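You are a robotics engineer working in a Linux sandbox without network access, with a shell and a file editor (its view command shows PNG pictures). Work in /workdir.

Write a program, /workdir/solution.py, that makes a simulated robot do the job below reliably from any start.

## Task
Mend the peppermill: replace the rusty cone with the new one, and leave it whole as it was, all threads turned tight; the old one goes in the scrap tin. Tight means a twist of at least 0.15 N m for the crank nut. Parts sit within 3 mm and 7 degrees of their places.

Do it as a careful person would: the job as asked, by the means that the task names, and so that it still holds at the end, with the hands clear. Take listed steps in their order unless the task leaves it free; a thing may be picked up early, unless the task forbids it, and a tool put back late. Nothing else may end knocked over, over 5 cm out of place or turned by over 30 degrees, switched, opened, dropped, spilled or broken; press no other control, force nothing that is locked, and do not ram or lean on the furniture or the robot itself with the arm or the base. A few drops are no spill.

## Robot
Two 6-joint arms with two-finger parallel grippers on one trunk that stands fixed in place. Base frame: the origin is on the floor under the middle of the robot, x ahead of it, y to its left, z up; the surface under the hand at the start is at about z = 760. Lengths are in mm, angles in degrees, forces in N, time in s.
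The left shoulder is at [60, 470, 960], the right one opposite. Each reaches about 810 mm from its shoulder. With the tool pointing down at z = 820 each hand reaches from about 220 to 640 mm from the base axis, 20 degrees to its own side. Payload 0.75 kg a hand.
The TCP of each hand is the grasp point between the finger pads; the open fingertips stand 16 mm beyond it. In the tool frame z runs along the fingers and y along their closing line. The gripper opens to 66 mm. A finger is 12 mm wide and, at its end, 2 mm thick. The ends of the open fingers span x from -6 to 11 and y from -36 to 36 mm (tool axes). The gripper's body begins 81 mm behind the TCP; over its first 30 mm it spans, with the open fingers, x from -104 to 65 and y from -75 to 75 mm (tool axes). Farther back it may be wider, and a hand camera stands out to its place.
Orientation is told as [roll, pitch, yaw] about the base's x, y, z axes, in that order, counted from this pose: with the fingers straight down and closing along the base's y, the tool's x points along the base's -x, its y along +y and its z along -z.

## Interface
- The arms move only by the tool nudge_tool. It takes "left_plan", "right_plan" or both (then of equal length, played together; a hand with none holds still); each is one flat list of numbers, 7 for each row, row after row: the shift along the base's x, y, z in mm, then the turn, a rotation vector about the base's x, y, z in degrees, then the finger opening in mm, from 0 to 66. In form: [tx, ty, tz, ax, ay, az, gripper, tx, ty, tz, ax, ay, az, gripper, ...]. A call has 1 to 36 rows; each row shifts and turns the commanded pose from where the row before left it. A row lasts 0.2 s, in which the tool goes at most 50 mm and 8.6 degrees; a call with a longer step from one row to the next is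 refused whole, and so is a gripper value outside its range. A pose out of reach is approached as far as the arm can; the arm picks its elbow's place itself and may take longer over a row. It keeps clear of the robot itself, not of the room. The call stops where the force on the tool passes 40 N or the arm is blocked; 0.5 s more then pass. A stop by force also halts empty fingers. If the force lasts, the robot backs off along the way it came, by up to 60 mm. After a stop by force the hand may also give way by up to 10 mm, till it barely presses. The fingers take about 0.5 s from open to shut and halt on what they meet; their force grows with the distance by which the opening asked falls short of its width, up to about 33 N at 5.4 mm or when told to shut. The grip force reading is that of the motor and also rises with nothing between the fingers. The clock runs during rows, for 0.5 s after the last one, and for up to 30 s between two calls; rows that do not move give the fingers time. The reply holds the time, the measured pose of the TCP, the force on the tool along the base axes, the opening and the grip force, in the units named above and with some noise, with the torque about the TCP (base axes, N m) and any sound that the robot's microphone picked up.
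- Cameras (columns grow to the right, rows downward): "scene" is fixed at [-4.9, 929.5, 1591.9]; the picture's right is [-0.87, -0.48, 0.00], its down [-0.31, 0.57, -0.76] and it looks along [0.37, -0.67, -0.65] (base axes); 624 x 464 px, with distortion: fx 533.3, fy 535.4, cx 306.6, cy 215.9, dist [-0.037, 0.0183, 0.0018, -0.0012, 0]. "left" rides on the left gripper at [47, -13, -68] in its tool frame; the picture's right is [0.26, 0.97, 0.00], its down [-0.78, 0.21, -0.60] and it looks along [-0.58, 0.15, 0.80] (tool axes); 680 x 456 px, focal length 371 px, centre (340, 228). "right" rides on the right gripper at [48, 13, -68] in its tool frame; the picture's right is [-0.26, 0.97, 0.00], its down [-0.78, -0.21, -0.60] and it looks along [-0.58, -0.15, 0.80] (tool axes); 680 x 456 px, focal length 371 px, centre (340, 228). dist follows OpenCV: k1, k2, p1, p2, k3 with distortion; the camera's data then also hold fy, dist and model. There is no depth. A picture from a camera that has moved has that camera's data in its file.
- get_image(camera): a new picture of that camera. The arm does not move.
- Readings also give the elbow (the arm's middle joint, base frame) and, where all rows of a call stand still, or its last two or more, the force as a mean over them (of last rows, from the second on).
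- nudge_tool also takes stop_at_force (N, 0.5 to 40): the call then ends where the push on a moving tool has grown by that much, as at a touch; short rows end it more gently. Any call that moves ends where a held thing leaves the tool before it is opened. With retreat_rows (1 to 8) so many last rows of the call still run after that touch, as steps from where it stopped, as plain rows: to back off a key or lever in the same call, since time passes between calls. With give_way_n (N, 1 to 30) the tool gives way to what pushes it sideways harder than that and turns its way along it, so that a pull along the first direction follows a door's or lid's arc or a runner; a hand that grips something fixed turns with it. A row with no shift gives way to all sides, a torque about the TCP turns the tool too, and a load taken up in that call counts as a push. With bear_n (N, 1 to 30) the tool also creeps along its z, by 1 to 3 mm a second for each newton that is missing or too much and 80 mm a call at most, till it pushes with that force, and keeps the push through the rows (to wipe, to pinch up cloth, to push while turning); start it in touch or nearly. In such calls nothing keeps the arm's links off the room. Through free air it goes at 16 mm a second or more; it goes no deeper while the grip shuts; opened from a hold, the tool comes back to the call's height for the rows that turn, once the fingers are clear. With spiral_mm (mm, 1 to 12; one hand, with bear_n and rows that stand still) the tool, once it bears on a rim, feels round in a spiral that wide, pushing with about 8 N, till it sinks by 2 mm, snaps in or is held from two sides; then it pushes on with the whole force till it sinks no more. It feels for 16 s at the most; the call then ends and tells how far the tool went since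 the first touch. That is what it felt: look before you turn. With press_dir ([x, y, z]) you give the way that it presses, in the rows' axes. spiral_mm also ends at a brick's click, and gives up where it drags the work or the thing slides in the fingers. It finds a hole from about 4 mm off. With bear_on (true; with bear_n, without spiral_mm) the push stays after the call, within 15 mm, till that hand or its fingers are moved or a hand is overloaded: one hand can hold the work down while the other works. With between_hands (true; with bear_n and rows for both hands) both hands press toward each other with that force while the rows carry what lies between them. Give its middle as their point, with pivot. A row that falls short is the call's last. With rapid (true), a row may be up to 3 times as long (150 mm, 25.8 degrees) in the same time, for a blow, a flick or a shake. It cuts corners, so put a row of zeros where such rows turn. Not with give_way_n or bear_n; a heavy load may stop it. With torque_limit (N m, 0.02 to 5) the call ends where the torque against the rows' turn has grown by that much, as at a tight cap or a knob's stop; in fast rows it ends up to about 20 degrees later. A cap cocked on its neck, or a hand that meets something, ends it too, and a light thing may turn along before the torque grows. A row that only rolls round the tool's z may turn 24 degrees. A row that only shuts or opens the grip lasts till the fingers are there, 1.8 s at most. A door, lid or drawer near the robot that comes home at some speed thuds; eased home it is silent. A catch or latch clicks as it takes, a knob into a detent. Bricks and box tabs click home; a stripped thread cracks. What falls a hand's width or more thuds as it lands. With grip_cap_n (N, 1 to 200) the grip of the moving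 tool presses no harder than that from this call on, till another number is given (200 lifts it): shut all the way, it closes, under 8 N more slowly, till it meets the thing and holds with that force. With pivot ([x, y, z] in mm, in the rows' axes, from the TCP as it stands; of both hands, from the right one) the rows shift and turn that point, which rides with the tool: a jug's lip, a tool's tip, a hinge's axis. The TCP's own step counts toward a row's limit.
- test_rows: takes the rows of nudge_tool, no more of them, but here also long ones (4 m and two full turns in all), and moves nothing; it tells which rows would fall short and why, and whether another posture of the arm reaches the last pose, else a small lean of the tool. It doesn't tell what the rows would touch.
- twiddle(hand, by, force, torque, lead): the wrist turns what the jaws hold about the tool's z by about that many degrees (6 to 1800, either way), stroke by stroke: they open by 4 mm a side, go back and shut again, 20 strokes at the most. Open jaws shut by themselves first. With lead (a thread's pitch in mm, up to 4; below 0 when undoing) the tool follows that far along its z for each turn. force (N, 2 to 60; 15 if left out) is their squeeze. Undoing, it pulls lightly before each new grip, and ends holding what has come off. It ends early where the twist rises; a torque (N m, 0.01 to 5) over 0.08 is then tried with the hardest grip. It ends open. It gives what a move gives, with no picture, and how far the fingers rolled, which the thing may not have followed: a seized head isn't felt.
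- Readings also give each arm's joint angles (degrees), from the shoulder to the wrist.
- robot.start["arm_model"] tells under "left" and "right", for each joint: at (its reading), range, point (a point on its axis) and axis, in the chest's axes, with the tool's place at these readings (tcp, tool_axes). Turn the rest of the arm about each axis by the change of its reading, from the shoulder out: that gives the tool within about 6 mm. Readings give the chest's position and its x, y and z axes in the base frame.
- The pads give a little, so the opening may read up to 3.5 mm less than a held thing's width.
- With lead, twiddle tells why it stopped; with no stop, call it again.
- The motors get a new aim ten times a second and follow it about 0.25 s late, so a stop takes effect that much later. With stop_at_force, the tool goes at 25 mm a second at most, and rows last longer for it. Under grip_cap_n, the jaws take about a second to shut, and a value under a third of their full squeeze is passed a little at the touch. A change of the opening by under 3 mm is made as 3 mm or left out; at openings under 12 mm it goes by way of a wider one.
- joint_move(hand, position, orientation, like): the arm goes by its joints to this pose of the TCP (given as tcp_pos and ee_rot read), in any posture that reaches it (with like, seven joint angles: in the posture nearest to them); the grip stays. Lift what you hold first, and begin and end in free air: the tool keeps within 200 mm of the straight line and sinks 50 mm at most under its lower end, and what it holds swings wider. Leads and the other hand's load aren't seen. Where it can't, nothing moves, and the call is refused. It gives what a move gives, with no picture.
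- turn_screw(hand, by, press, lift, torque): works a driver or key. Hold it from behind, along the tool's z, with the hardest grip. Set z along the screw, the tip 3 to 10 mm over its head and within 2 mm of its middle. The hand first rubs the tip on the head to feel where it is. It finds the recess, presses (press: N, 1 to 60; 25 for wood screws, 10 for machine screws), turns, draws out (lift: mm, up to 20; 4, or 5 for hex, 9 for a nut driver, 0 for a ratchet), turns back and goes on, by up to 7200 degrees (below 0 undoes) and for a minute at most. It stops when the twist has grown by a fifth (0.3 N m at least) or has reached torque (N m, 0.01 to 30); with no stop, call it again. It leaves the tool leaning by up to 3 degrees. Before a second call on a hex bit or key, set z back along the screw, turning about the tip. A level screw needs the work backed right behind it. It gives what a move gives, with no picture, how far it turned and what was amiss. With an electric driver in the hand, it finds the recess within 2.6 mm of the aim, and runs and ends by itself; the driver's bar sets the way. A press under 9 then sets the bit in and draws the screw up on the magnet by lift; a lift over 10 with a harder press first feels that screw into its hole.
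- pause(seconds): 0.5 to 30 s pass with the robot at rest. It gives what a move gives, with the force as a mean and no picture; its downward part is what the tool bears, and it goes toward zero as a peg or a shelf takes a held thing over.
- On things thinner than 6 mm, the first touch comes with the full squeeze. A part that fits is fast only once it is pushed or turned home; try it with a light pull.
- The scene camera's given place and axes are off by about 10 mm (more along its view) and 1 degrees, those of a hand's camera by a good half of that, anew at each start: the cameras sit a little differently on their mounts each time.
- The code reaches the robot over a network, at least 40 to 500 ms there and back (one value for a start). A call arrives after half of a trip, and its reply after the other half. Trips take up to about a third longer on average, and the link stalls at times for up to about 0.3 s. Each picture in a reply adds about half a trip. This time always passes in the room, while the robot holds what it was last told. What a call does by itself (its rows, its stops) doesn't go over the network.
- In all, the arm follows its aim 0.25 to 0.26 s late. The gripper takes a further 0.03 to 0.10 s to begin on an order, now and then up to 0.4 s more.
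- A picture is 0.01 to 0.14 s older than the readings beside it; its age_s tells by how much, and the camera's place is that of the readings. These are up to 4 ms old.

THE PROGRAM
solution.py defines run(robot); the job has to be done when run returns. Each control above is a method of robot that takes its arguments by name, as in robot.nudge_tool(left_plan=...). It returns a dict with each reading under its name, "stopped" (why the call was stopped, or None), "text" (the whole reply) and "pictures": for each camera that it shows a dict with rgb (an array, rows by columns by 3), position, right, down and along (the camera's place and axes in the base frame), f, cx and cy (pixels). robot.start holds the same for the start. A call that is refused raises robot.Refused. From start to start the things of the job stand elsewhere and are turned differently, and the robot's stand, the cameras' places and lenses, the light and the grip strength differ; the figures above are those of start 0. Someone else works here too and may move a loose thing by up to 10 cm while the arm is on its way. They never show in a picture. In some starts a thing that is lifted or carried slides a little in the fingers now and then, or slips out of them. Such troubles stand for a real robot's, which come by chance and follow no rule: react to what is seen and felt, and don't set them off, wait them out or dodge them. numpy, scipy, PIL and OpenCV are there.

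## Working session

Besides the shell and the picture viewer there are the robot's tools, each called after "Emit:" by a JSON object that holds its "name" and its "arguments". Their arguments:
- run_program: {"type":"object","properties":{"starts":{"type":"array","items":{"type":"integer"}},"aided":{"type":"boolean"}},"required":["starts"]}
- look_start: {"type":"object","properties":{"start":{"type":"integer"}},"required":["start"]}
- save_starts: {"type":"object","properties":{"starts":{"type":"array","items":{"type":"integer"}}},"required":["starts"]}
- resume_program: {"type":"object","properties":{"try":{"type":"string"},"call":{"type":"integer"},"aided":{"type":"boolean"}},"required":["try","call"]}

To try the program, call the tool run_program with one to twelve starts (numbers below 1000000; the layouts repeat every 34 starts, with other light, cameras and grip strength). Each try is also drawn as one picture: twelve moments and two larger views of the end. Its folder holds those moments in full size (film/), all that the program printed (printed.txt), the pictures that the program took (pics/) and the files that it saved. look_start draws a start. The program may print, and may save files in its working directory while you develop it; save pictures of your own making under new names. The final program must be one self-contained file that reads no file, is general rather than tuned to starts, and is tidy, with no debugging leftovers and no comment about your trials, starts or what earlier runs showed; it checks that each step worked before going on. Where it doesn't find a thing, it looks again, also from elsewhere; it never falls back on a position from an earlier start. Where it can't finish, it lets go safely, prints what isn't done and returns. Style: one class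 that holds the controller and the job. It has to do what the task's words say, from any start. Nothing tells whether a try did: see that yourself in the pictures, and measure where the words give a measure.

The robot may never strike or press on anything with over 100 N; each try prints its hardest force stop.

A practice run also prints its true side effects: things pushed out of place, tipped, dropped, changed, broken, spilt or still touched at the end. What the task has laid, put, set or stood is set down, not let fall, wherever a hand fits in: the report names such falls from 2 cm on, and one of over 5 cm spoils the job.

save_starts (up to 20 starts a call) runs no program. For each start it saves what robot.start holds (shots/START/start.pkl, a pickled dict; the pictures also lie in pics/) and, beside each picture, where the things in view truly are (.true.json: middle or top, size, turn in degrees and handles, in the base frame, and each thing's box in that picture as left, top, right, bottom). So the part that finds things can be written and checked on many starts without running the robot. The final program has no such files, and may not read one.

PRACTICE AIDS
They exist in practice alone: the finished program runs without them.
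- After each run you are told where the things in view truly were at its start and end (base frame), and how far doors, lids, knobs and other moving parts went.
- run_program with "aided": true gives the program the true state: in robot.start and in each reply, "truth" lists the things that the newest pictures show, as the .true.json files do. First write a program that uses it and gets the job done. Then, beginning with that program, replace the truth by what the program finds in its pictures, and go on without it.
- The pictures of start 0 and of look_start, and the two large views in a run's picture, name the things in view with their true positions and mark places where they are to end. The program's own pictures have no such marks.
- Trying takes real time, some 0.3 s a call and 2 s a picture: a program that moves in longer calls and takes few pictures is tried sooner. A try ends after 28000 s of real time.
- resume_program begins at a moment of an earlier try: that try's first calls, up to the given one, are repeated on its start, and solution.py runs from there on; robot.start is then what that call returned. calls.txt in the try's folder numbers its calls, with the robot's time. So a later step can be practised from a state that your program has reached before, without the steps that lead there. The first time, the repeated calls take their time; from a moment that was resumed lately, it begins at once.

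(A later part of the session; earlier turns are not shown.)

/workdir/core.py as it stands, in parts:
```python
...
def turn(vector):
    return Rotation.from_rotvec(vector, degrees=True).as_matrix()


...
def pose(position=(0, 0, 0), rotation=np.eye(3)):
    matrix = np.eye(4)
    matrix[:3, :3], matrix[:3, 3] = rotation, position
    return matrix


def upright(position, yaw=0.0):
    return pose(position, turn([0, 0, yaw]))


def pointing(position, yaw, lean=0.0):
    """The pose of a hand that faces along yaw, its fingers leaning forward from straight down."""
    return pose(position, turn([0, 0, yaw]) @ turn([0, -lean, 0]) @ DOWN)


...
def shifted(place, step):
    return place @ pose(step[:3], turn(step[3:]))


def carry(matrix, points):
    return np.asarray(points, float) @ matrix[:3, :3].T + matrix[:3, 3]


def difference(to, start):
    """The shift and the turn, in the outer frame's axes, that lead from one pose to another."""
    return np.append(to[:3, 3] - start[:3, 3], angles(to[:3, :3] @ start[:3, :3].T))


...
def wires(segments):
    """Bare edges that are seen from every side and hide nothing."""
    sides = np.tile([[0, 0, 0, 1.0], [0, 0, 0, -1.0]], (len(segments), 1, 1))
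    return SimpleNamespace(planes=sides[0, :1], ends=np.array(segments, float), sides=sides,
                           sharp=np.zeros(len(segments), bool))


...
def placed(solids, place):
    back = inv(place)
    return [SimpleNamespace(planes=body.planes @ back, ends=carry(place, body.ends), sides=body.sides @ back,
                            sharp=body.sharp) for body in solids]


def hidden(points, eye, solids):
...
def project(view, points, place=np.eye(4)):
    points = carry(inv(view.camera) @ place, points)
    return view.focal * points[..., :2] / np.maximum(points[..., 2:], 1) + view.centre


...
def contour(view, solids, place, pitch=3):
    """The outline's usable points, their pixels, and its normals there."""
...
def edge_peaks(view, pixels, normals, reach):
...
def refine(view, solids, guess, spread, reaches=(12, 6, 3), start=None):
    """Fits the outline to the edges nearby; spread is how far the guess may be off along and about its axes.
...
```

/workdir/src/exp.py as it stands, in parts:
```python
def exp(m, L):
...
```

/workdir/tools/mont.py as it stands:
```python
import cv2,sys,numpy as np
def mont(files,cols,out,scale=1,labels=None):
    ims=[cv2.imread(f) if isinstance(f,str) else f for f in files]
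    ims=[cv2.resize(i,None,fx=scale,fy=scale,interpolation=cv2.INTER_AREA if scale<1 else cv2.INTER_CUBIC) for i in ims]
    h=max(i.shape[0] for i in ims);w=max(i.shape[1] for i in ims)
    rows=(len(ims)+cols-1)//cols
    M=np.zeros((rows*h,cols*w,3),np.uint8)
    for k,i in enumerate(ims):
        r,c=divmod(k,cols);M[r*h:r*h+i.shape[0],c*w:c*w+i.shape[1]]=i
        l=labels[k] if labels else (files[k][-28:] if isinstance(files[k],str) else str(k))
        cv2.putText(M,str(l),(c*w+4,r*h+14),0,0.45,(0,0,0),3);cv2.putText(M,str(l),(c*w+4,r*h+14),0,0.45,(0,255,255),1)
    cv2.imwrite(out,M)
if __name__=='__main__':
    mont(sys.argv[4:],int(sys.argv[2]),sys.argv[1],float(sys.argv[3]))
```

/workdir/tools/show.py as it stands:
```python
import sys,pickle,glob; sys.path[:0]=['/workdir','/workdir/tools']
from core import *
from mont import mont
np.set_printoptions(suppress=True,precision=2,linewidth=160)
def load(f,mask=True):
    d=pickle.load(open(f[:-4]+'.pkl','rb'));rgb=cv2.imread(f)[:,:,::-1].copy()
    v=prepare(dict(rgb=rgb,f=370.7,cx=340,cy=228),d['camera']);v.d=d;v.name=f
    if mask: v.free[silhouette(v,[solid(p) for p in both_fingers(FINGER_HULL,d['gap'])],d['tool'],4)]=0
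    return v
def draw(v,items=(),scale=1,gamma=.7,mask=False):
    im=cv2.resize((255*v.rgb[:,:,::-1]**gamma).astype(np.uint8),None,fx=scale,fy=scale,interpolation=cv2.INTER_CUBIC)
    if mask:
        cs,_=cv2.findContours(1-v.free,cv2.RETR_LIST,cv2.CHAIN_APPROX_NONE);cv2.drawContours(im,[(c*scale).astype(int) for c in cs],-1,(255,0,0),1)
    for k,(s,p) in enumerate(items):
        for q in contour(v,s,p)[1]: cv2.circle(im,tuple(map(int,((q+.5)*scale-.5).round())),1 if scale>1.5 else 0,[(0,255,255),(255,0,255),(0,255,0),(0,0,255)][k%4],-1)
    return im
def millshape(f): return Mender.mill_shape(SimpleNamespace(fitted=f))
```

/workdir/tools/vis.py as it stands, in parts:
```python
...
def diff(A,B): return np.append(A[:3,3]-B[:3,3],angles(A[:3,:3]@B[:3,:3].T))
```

View /workdir/v/a.png

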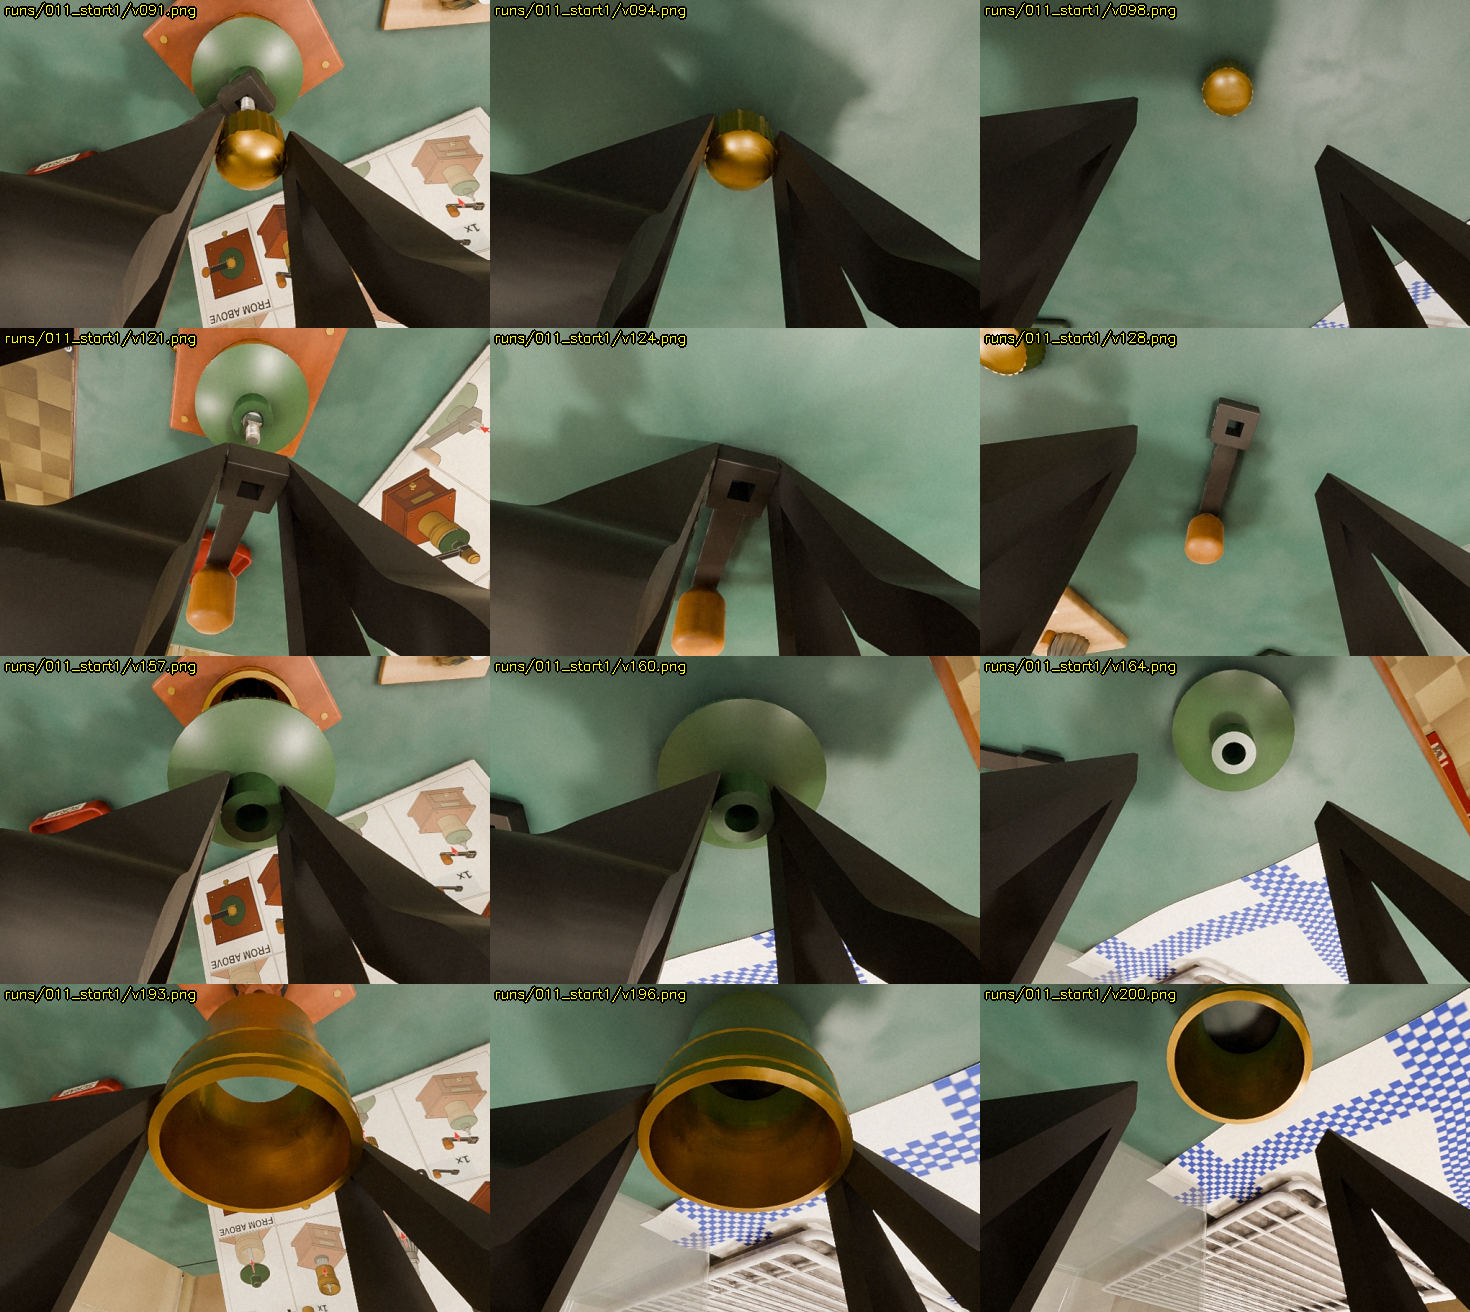

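```bash
cd /workdir
cat > tools/dims.py <<'E'
import sys; sys.path.insert(0,'/workdir/tools')
from show import *
import core
_solid=core.solid
def solid2(points):
    points=np.array(points,float);b=_solid(points)
    from scipy.spatial import cKDTree
    b.idx=cKDTree(points).query(b.ends)[1];b.pts=points;return b
_w=core.wires
def wires2(seg):
    b=_w(seg);b.pts=b.ends.reshape(-1,3);b.idx=np.arange(len(b.pts)).reshape(-1,2);return b
core.solid=solid2;core.wires=wires2
def put(solids,place):
    o=placed(solids,place)
    for a,b in zip(o,solids):a.idx=b.idx;a.pts=carry(place,b.pts)
    return o
def outl(solids,eye,spacing):
    I=[];S=[];n=0
    for body in solids:
        facing=body.sides@np.append(eye,1)>0
        shown=(facing[:,0]!=facing[:,1])|(facing.all(1)&body.sharp)
        a,b=body.ends[shown].transpose(1,0,2);length=norm(b-a,axis=1)
        count=np.diff(np.round(np.append(0,np.cumsum(length))/spacing)).astype(int)
        edge=np.repeat(np.arange(len(a)),count)
        S.append((np.arange(len(edge))-np.repeat(np.cumsum(count)-count,count)+.5)/count[edge]);I.append(body.idx[shown][edge]+n);n+=len(body.pts)
    return np.vstack(I),np.concatenate(S)[:,None]
def bundle(build,p0,sig,items,reaches=(5,4,3,3,2,2)):
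    """items: [view,key,pose,spread]; build(p)->dict key->solids"""
    names=list(p0);x=np.array([p0[k] for k in names],float);x0=x.copy();sg=np.array([sig.get(k,1.) for k in names])
    pts=lambda m:{k:np.vstack([b.pts for b in s]) for k,s in m.items()}
    M=build(dict(zip(names,x)));P=pts(M)
    D=[]
    for k in range(len(x)):
        Q=pts(build(dict(zip(names,x+.01*np.eye(len(x))[k]))));D.append({a:(Q[a]-P[a])/.01 for a in P})
    G=[it[2].copy() for it in items]
    for reach in reaches:
        M=build(dict(zip(names,x)));P=pts(M);H=np.diag(1/sg**2);g=-(x-x0)/sg**2;keep=[];sc=[]
        for it,g0 in zip(items,G):
            v,key,pl,sp=it;eye=carry(inv(pl),v.camera[:3,3]);I,S=outl(M[key],eye,3*norm(eye)/v.focal)
            f=lambda A:A[I[:,0]]*(1-S)+A[I[:,1]]*S
            q=f(P[key]);t=P[key][I[:,1]]-P[key][I[:,0]];t/=norm(t,axis=1,keepdims=True)
            px=project(v,q,pl);ah=project(v,q+.1*t,pl)-px;nm=ah[:,::-1]*[1,-1]/(norm(ah,axis=1,keepdims=True)+1e-9)
            ok=~hidden(q,eye,M[key])&((px>3)&(px<[676,452])).all(1);ok[ok]=v.free[tuple(px[ok].round().astype(int).T[::-1])]>0
            I,S,q,px,nm=I[ok],S[ok],q[ok],px[ok],nm[ok]
            off,st=edge_peaks(v,px,nm,reach);w=max(reach/3,.7);pull=st*np.exp(-.5*(off/w)**2);tot=pull.sum(1);e=(pull*off).sum(1)/(tot+1e-9);W=tot/(tot+.3)*np.minimum(tot,1)**.5/6;sc.append(tot.mean())
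            A=np.stack([np.sum((project(v,q,shifted(pl,.01*a))-px)*nm,1) for a in np.eye(6)],1)/.01
            B=np.stack([np.sum((project(v,q+.01*f(d[key]),pl)-px)*nm,1) for d in D],1)/.01
            K=np.diag(1/np.square(sp));AA=inv(A.T*W@A+K);AB=A.T*W@B;Ae=A.T*W@e-K@difference(inv(g0)@pl,np.eye(4))
            H+=B.T*W@B-AB.T@AA@AB;g+=B.T*W@e-AB.T@AA@Ae;keep.append((AA,AB,Ae))
        dx=np.linalg.solve(H,g);x=x+dx
        for it,(AA,AB,Ae) in zip(items,keep):it[2]=shifted(it[2],AA@(Ae-AB@dx))
    sd=np.sqrt(np.diag(inv(H)))
    print(' '.join('%s=%.2f(%.2f)'%a for a in zip(names,x,sd)));print('scores',np.round(sc,2))
    return dict(zip(names,x))
E
cat > tools/parts.py <<'E'
from dims import *
d='runs/011_start1/'
L=core.lathe;Bk=core.block;R=core.ring
def build(p):
    p=SimpleNamespace(**p)
    base=[Bk((-p.pl,p.pl),(-p.pl,p.pl),(0,7.5)),Bk((-49.8,49.8),(-49.8,49.8),(6.5,71.5)),Bk((-p.tp,p.tp),(-p.tp,p.tp),(p.tz0,p.tz))]+[R(3,p.sz,x,y) for x in(-p.s,p.s) for y in(-p.s,p.s)]
    shaft=[L([(p.sr,84),(p.sr,p.s1)],facets=24),Bk((-p.q,p.q),(-p.q,p.q),(p.s1,p.s2)),L([(p.pr,170),(p.pr,p.p1),(p.pt,p.p2)],facets=24)]
    disc=[L([(p.dr,78),(p.dr,p.d1),(p.dt,84)])]
    cone=[L([(p.c0,0),(p.c1,p.cz1),(p.c2,p.cz2)]),L([(p.cn,p.cz2),(p.cn,38)]),R(p.cb,38.01)]
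    hop=[L([(p.h0,0),(p.h0,39)]),L([(p.h0,p.hz1),(p.h1,p.hz2),(p.h1,p.hz)]),R(p.hi,p.hz+.01)]
    lid=[L([(p.l0,p.lz0),(p.l0,p.lz1),(p.ln,p.lz2)]),L([(p.ln,p.lz2),(p.ln,p.lz)]),R(p.lb,p.lz+.01)]
    sq=np.array([(-1,-1),(-1,1),(1,1),(1,-1),(-1,-1)])*p.kq;sq=np.c_[sq,np.full(5,p.kz+.01)]
    crank=[Bk((-p.k,p.k),(-p.k,p.k),(0,p.kz)),Bk((p.k,p.ax),(-p.ay,p.ay),(p.az0,p.az1)),L([(p.kr0,p.kz0),(p.kr,p.kz1),(p.kr,p.kz2),(p.kr3,p.kz3)],p.kx),core.wires(np.stack([sq[:-1],sq[1:]],1))]
    nut=[L([(p.n,0),(p.n,p.nz1),(p.n2,p.nz2),(2,p.nz3)])]
    up=lambda s,z:put(s,pose((0,0,z)))
    return dict(nut=nut,crank=crank,lid=lid,hopper=hop,cone=cone,m1=base+shaft+disc+up(cone,84),m2=base+shaft+up(hop,78),m3=base+shaft+up(hop,78)+up(lid,132),m5=base+up(hop,78)+up(lid,132)+up(crank,160)+up(nut,170))
p0=dict(pl=56.8,tp=54.6,tz0=70.6,tz=77.3,sz=78.3,s=43,sr=5,s1=160.5,q=3.5,s2=169,pr=3,p1=181.5,pt=2,p2=183,dr=21,d1=82,dt=19,c0=16.7,c1=15.8,cz1=11,c2=9.6,cz2=24,cn=9,cb=5.6,h0=26.2,hz1=37,hz2=41,h1=30.2,hz=60,hi=27,l0=31,lz0=6,lz1=8.5,ln=10,lz2=16,lz=28,lb=5.6,k=10,kz=10,kq=4,ax=74.5,ay=6,az0=0,az1=5,kr0=7,kz0=5,kr=10.8,kz1=10,kz2=30.7,kr3=6.3,kz3=35,kx=66,n=11.8,nz1=14,n2=7.4,nz2=18.4,nz3=20)
M=build(p0);items=[]
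def add(f,key,pl,sp=(1,1,1,.5,.5,2),big=(4,4,4,3,3,3)):
    v=load(f);pl=v.d['mill'] if pl is None else pl(v)
    q,sc=refine(v,M[key],pl,big,(12,6,3));items.append([v,key,q,np.array(big)]);return q
for n in (203,205,207,209):add(d+'v%03d.png'%n,'m1',None)
for n in (167,169,171,172,177):add(d+'v%03d.png'%n,'m2',None)
for n in (131,133,135,136,139):add(d+'v%03d.png'%n,'m3',None)
for n in (5,7,9,11,13):add('runs/009_start1/v%03d.png'%n,'m5',lambda v:upright((409.3,119.1,759.6),-85.3))
def held(T,z):return lambda v:v.d['tool']@inv(pointing((0,0,z),0,T))
for n in (91,94):add(d+'v%03d.png'%n,'nut',held(0,19.3),big=(2,.5,2,.5,2,1))
for n in (124,):add(d+'v%03d.png'%n,'crank',held(0,16),big=(2,1,2,1,4,1))
for n in (153,155,157,160):add(d+'v%03d.png'%n,'lid',held(0,31.5),big=(2,1,2,1,2,1))
for n in (191,193,196):add(d+'v%03d.png'%n,'hopper',held(10,56),big=(2,1,2,1,2,1))
prev=lambda n:[i for i in items if i[0].name.endswith('v%03d.png'%n)][0][2]
for a,b,k in ((98,94,'nut'),(128,124,'crank'),(164,160,'lid'),(200,196,'hopper')):add(d+'v%03d.png'%a,k,lambda v:prev(b),big=(2,2,1,1,1,2))
add(d+'v121.png','crank',lambda v:v.d['tool']@inv(pointing((0,0,17.5),0,0))@pose(rotation=turn([0,10,0])),big=(2,1,2,1,4,1))
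p=bundle(build,p0,dict(s=.1,hz=.1,lz=.1,kz=.1,p2=.1,kx=.1,k=.1,ln=.1,l0=.1),items)
M=build(p);ims=[]
for v,key,pl,_ in items:
    if key in('nut','crank','lid','hopper'):
        print(v.name[-8:],key,difference(inv(pl)@v.d['tool'],pointing((0,0,0),0)))
        if v.name[-7:-4] in('094','121','128','157','164','193'):
            im=draw(v,[(M[key],pl)],2);c=contour(v,M[key],pl)[1];q=(c.max(0)+c.min(0));x=int(q[0]);y=int(np.clip(q[1],290,912-290));ims.append(im[y-290:y+290,x-240:x+240])
mont(ims,3,'v/a.png')
E
time python3 tools/parts.py
```

```text
pl=56.80(0.12) tp=54.31(0.07) tz0=69.75(0.33) tz=76.79(0.11) sz=78.52(0.18) s=43.01(0.08) sr=5.00(0.06) s1=160.94(0.14) q=3.53(0.06) s2=168.95(0.16) pr=2.88(0.09) p1=181.20(0.53) pt=1.67(0.31) p2=183.00(0.10) dr=21.52(0.09) d1=81.79(0.18) dt=19.54(0.14) c0=16.54(0.23) c1=16.32(0.32) cz1=11.03(0.77) c2=9.64(0.34) cz2=24.37(0.51) cn=9.15(0.18) cb=5.24(0.32) h0=26.47(0.09) hz1=37.30(0.28) hz2=40.99(0.14) h1=30.06(0.07) hz=59.96(0.08) hi=26.94(0.07) l0=30.97(0.06) lz0=5.66(0.15) lz1=8.52(0.11) ln=9.98(0.05) lz2=15.69(0.18) lz=28.05(0.08) lb=5.48(0.07) k=9.94(0.07) kz=10.01(0.09) kq=3.86(0.09) ax=74.43(0.97) ay=5.90(0.07) az0=0.72(0.31) az1=4.52(0.25) kr0=6.44(0.59) kz0=5.35(0.55) kr=10.75(0.09) kz1=11.22(0.45) kz2=30.26(0.28) kr3=6.09(0.38) kz3=34.71(0.36) kx=66.01(0.10) n=11.73(0.08) nz1=14.18(0.23) n2=7.81(0.68) nz2=18.59(0.51) nz3=20.24(0.59)
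scores [0.48 0.43 0.49 0.53 0.51 0.65 0.53 0.53 0.59 0.52 0.55 0.6  0.62 0.58 0.08 0.56 0.53 0.53 0.53 0.48 0.48 0.47 0.56 0.61 0.63 0.6  0.64 0.63 0.69 0.63 0.55
 0.73 0.78 0.48]
v091.png nut [-1.04  0.15 19.76 -0.09 -0.16 -0.01]
v094.png nut [-0.85  0.14 19.2  -0.09  0.18  0.02]
v124.png crank [-1.97 -0.15 16.38  0.81 -0.09 -0.2 ]
v153.png lid [ 0.28  0.22 31.59 -0.09  0.19  0.24]
v155.png lid [ 0.26  0.21 31.59 -0.08  0.16  0.32]
v157.png lid [ 0.27  0.17 31.59 -0.01  0.15  0.23]
v160.png lid [ 0.13  0.27 31.57 -0.52 -0.33  0.1 ]
v191.png hopper [  1.84   0.24  56.26  -0.41 -10.15   0.21]
v193.png hopper [  1.8    0.29  56.35  -0.41 -10.11   0.32]
v196.png hopper [  1.63   0.26  56.31  -0.33 -11.19   0.51]
v098.png nut [ 1.66  1.75 70.74  0.09 -0.05 -0.31]
v128.png crank [-0.67 -2.12 67.95 -0.36  0.78 -1.08]
v164.png lid [ 2.49 -0.54 78.67 -0.39 -0.07 -0.68]
v200.png hopper [  1.23   0.29 106.33  -0.83 -10.89   0.68]
v121.png crank [ -4.25  -0.09  17.     0.35 -10.18  -0.4 ]
real	0m6.160s
user	0m8.673s
sys	0m0.606s
```

View /workdir/v/a.png

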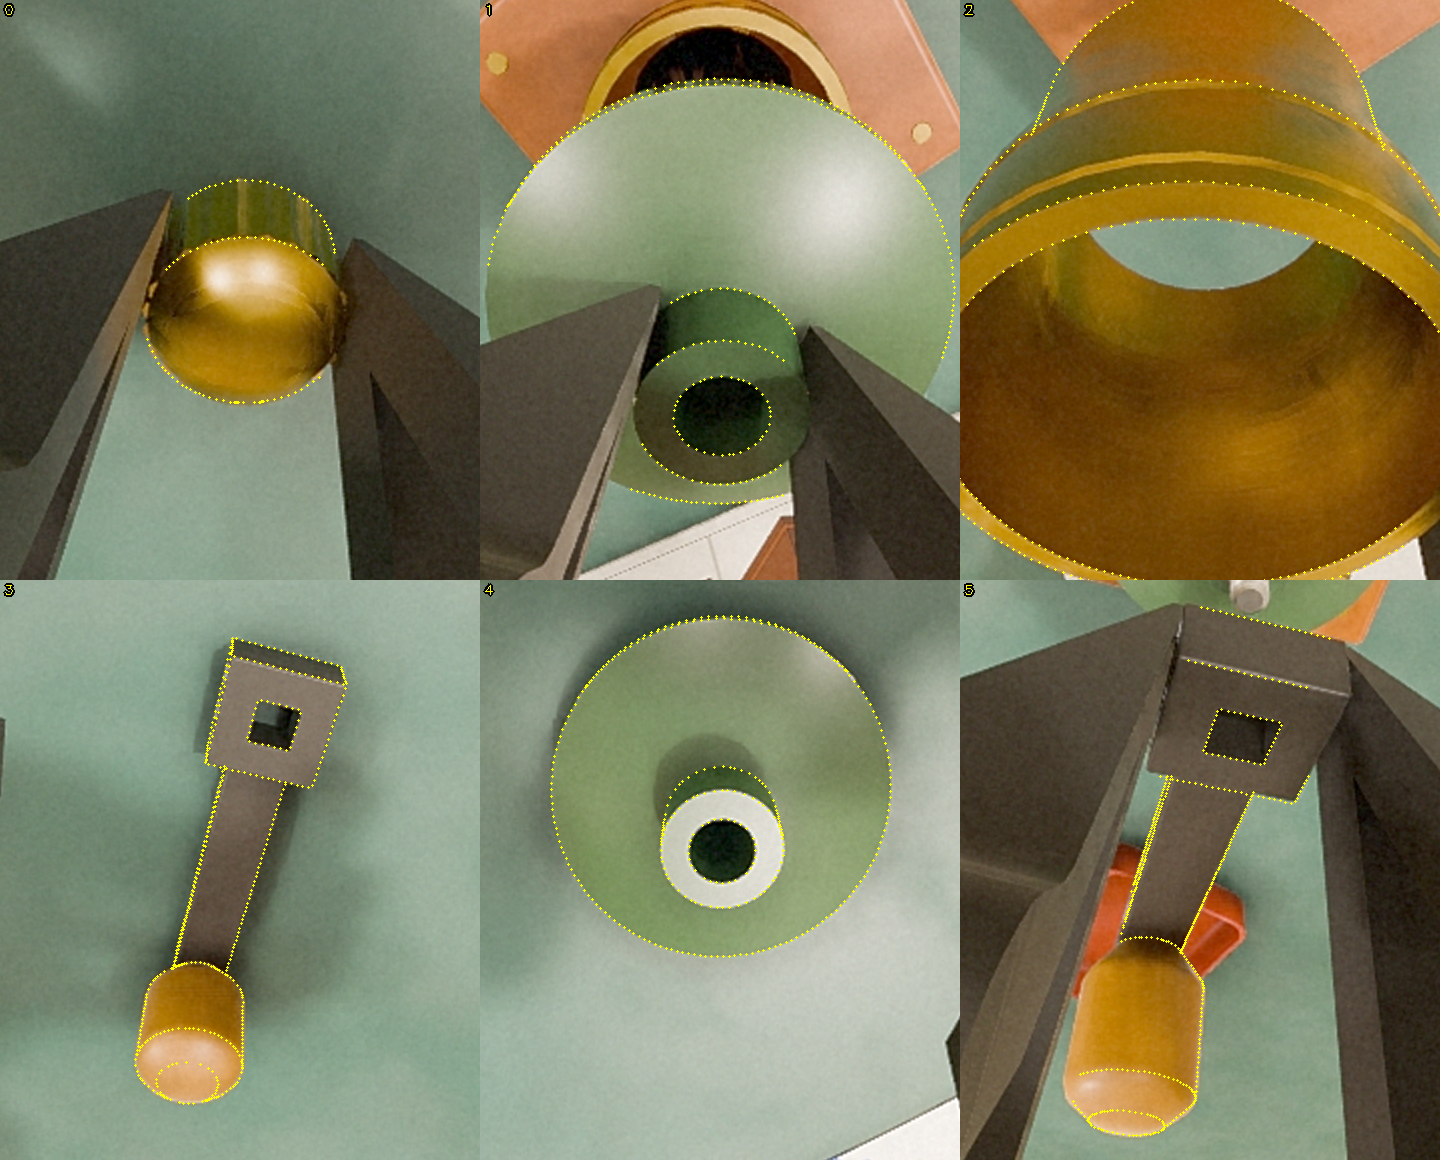

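```bash
cd /workdir
cat > tools/lay.py <<'E'
import pickle,json,glob,numpy as np,cv2
def truth(s):
    T={}
    for f in glob.glob(f'/workdir/shots/{s%34}/pics/*.true.json'):
        for t in json.load(open(f))['things']:T[t['name']]=t
    return T
if __name__=='__main__':
    st=pickle.load(open('shots/1/start.pkl','rb'));print(st['arm_model']['left']['range'],st['arm_model']['right']['range'],st['arm_model']['left']['axis'])
    from mont import mont
    ims=[];names=set()
    for s in range(34):
        T=truth(s);names|=set(T);im=np.full((170,300,3),255,np.uint8);k=.27
        P=lambda x,y:(int((780-y)*k),int((830-x)*k))
        for n,t in T.items():
            if n in('scrap','brass hopper','hopper lid','crank nut') or 'centre' not in t:continue
            a=np.radians(t['yaw']);R=np.array([[np.cos(a),-np.sin(a)],[np.sin(a),np.cos(a)]]);q=np.array([(-1,-1),(-1,1),(1,1),(1,-1)])*np.array(t['size'][:2])/2@R.T+t['centre'][:2]
            cv2.polylines(im,[np.array([P(*p) for p in q])],True,{'new cone':(255,0,0),'scrap tin':(0,0,255),'peppermill':(0,120,255)}.get(n,(0,0,0)),1)
        cv2.line(im,P(265,780),P(265,-330),(0,160,0))
        for y in(470,-470):cv2.circle(im,P(60,y),int(600*k),(200,200,200))
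        ims.append(im)
    mont(ims,5,'v/a.png');print(names)
E
python3 tools/lay.py
```

```text
[[-175.0, 175.0], [-104.0, 70.0], [0.0, 0.0], [2.0, 178.0], [-175.0, 175.0], [-105.0, 126.0], [-175.0, 175.0]] [[-175.0, 175.0], [-104.0, 70.0], [0.0, 0.0], [2.0, 178.0], [-175.0, 175.0], [-105.0, 126.0], [-175.0, 175.0]] [[0.0, 0.0, -1.0], [0.7655, 0.6435, 0.0], [0.0, 0.0, 0.0], [0.7655, 0.6435, 0.0], [-0.6428, 0.7647, -0.0458], [0.7656, 0.6434, -0.0023], [0.0145, -0.0136, 0.9998]]Traceback (most recent call last):
  File "/workdir/tools/lay.py", line 16, in <module>
    a=np.radians(t['yaw']);R=np.array([[np.cos(a),-np.sin(a)],[np.sin(a),np.cos(a)]]);q=np.array([(-1,-1),(-1,1),(1,1),(1,-1)])*np.array(t['size'][:2])/2@R.T+t['centre'][:2]
                 ~^^^^^^^
KeyError: 'yaw'
```

View /workdir/v/a.png

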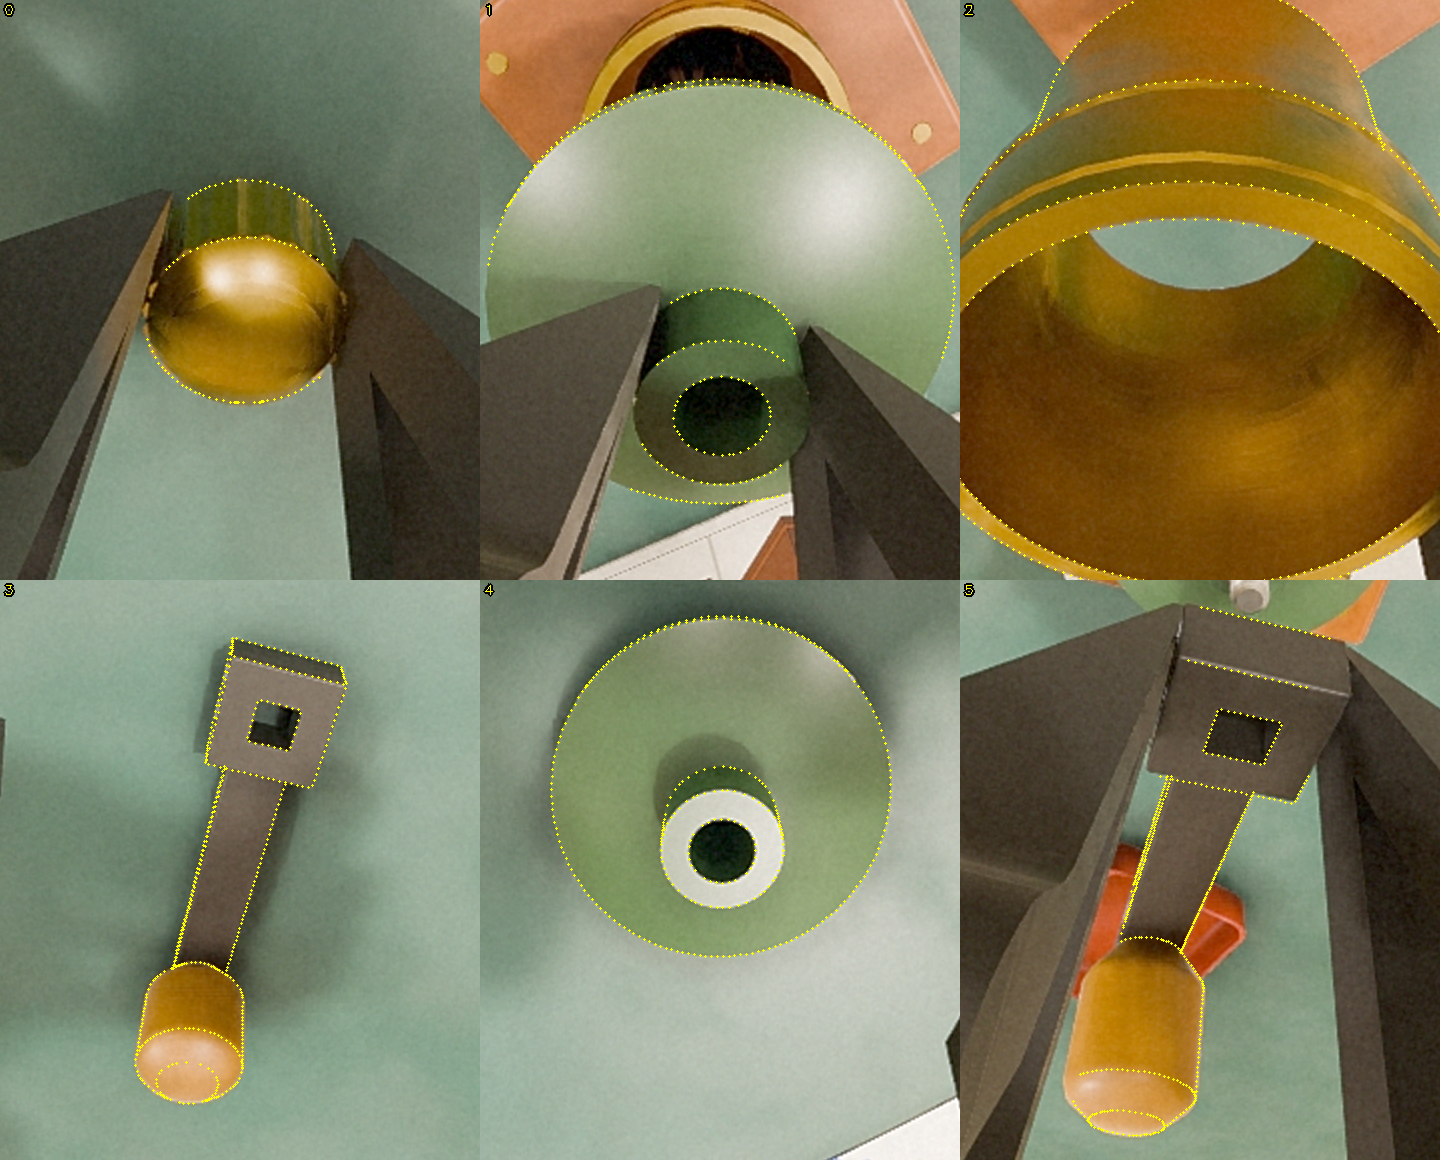

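```bash
cd /workdir; sed -i "s/np.radians(t\['yaw'\])/np.radians(t.get('yaw',0))/" tools/lay.py; python3 tools/lay.py | tail -1
```

```text
[[-175.0, 175.0], [-104.0, 70.0], [0.0, 0.0], [2.0, 178.0], [-175.0, 175.0], [-105.0, 126.0], [-175.0, 175.0]] [[-175.0, 175.0], [-104.0, 70.0], [0.0, 0.0], [2.0, 178.0], [-175.0, 175.0], [-105.0, 126.0], [-175.0, 175.0]] [[0.0, 0.0, -1.0], [0.7655, 0.6435, 0.0], [0.0, 0.0, 0.0], [0.7655, 0.6435, 0.0], [-0.6428, 0.7647, -0.0458], [0.7656, 0.6434, -0.0023], [0.0145, -0.0136, 0.9998]]Traceback (most recent call last):
  File "/workdir/tools/lay.py", line 16, in <module>
    a=np.radians(t.get('yaw',0));R=np.array([[np.cos(a),-np.sin(a)],[np.sin(a),np.cos(a)]]);q=np.array([(-1,-1),(-1,1),(1,1),(1,-1)])*np.array(t['size'][:2])/2@R.T+t['centre'][:2]
                                                                                                                                               ~^^^^^^^^
KeyError: 'size'
```

View /workdir/v/a.png

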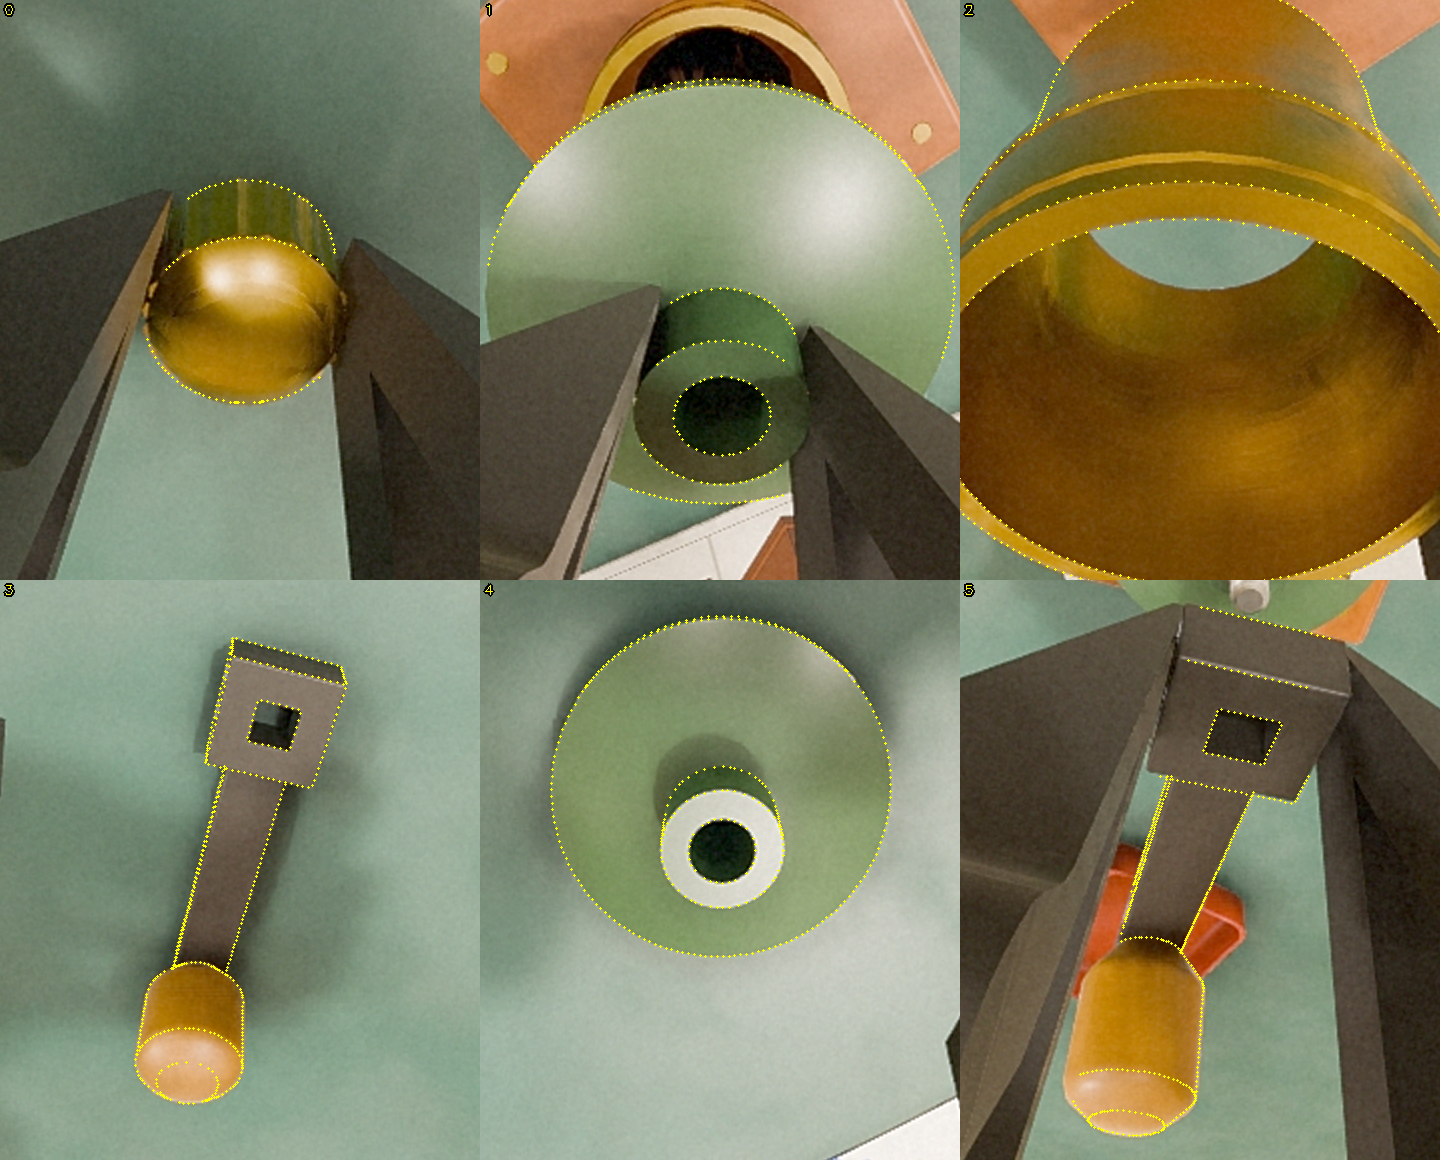

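```bash
cd /workdir; rm v/a.png; sed -i "s/t\['size'\]/t.get('size',[20,20])/" tools/lay.py; python3 tools/lay.py | tail -1; ls v/a.png
```

```text
{'scrap', 'scrap tin', 'peppermill', 'spares board', 'new cone', 'brass hopper', 'crank nut', 'mill crank', 'peppermill leaflet', 'hopper lid', 'tea towel', 'nutcracker lever'}
v/a.png
```

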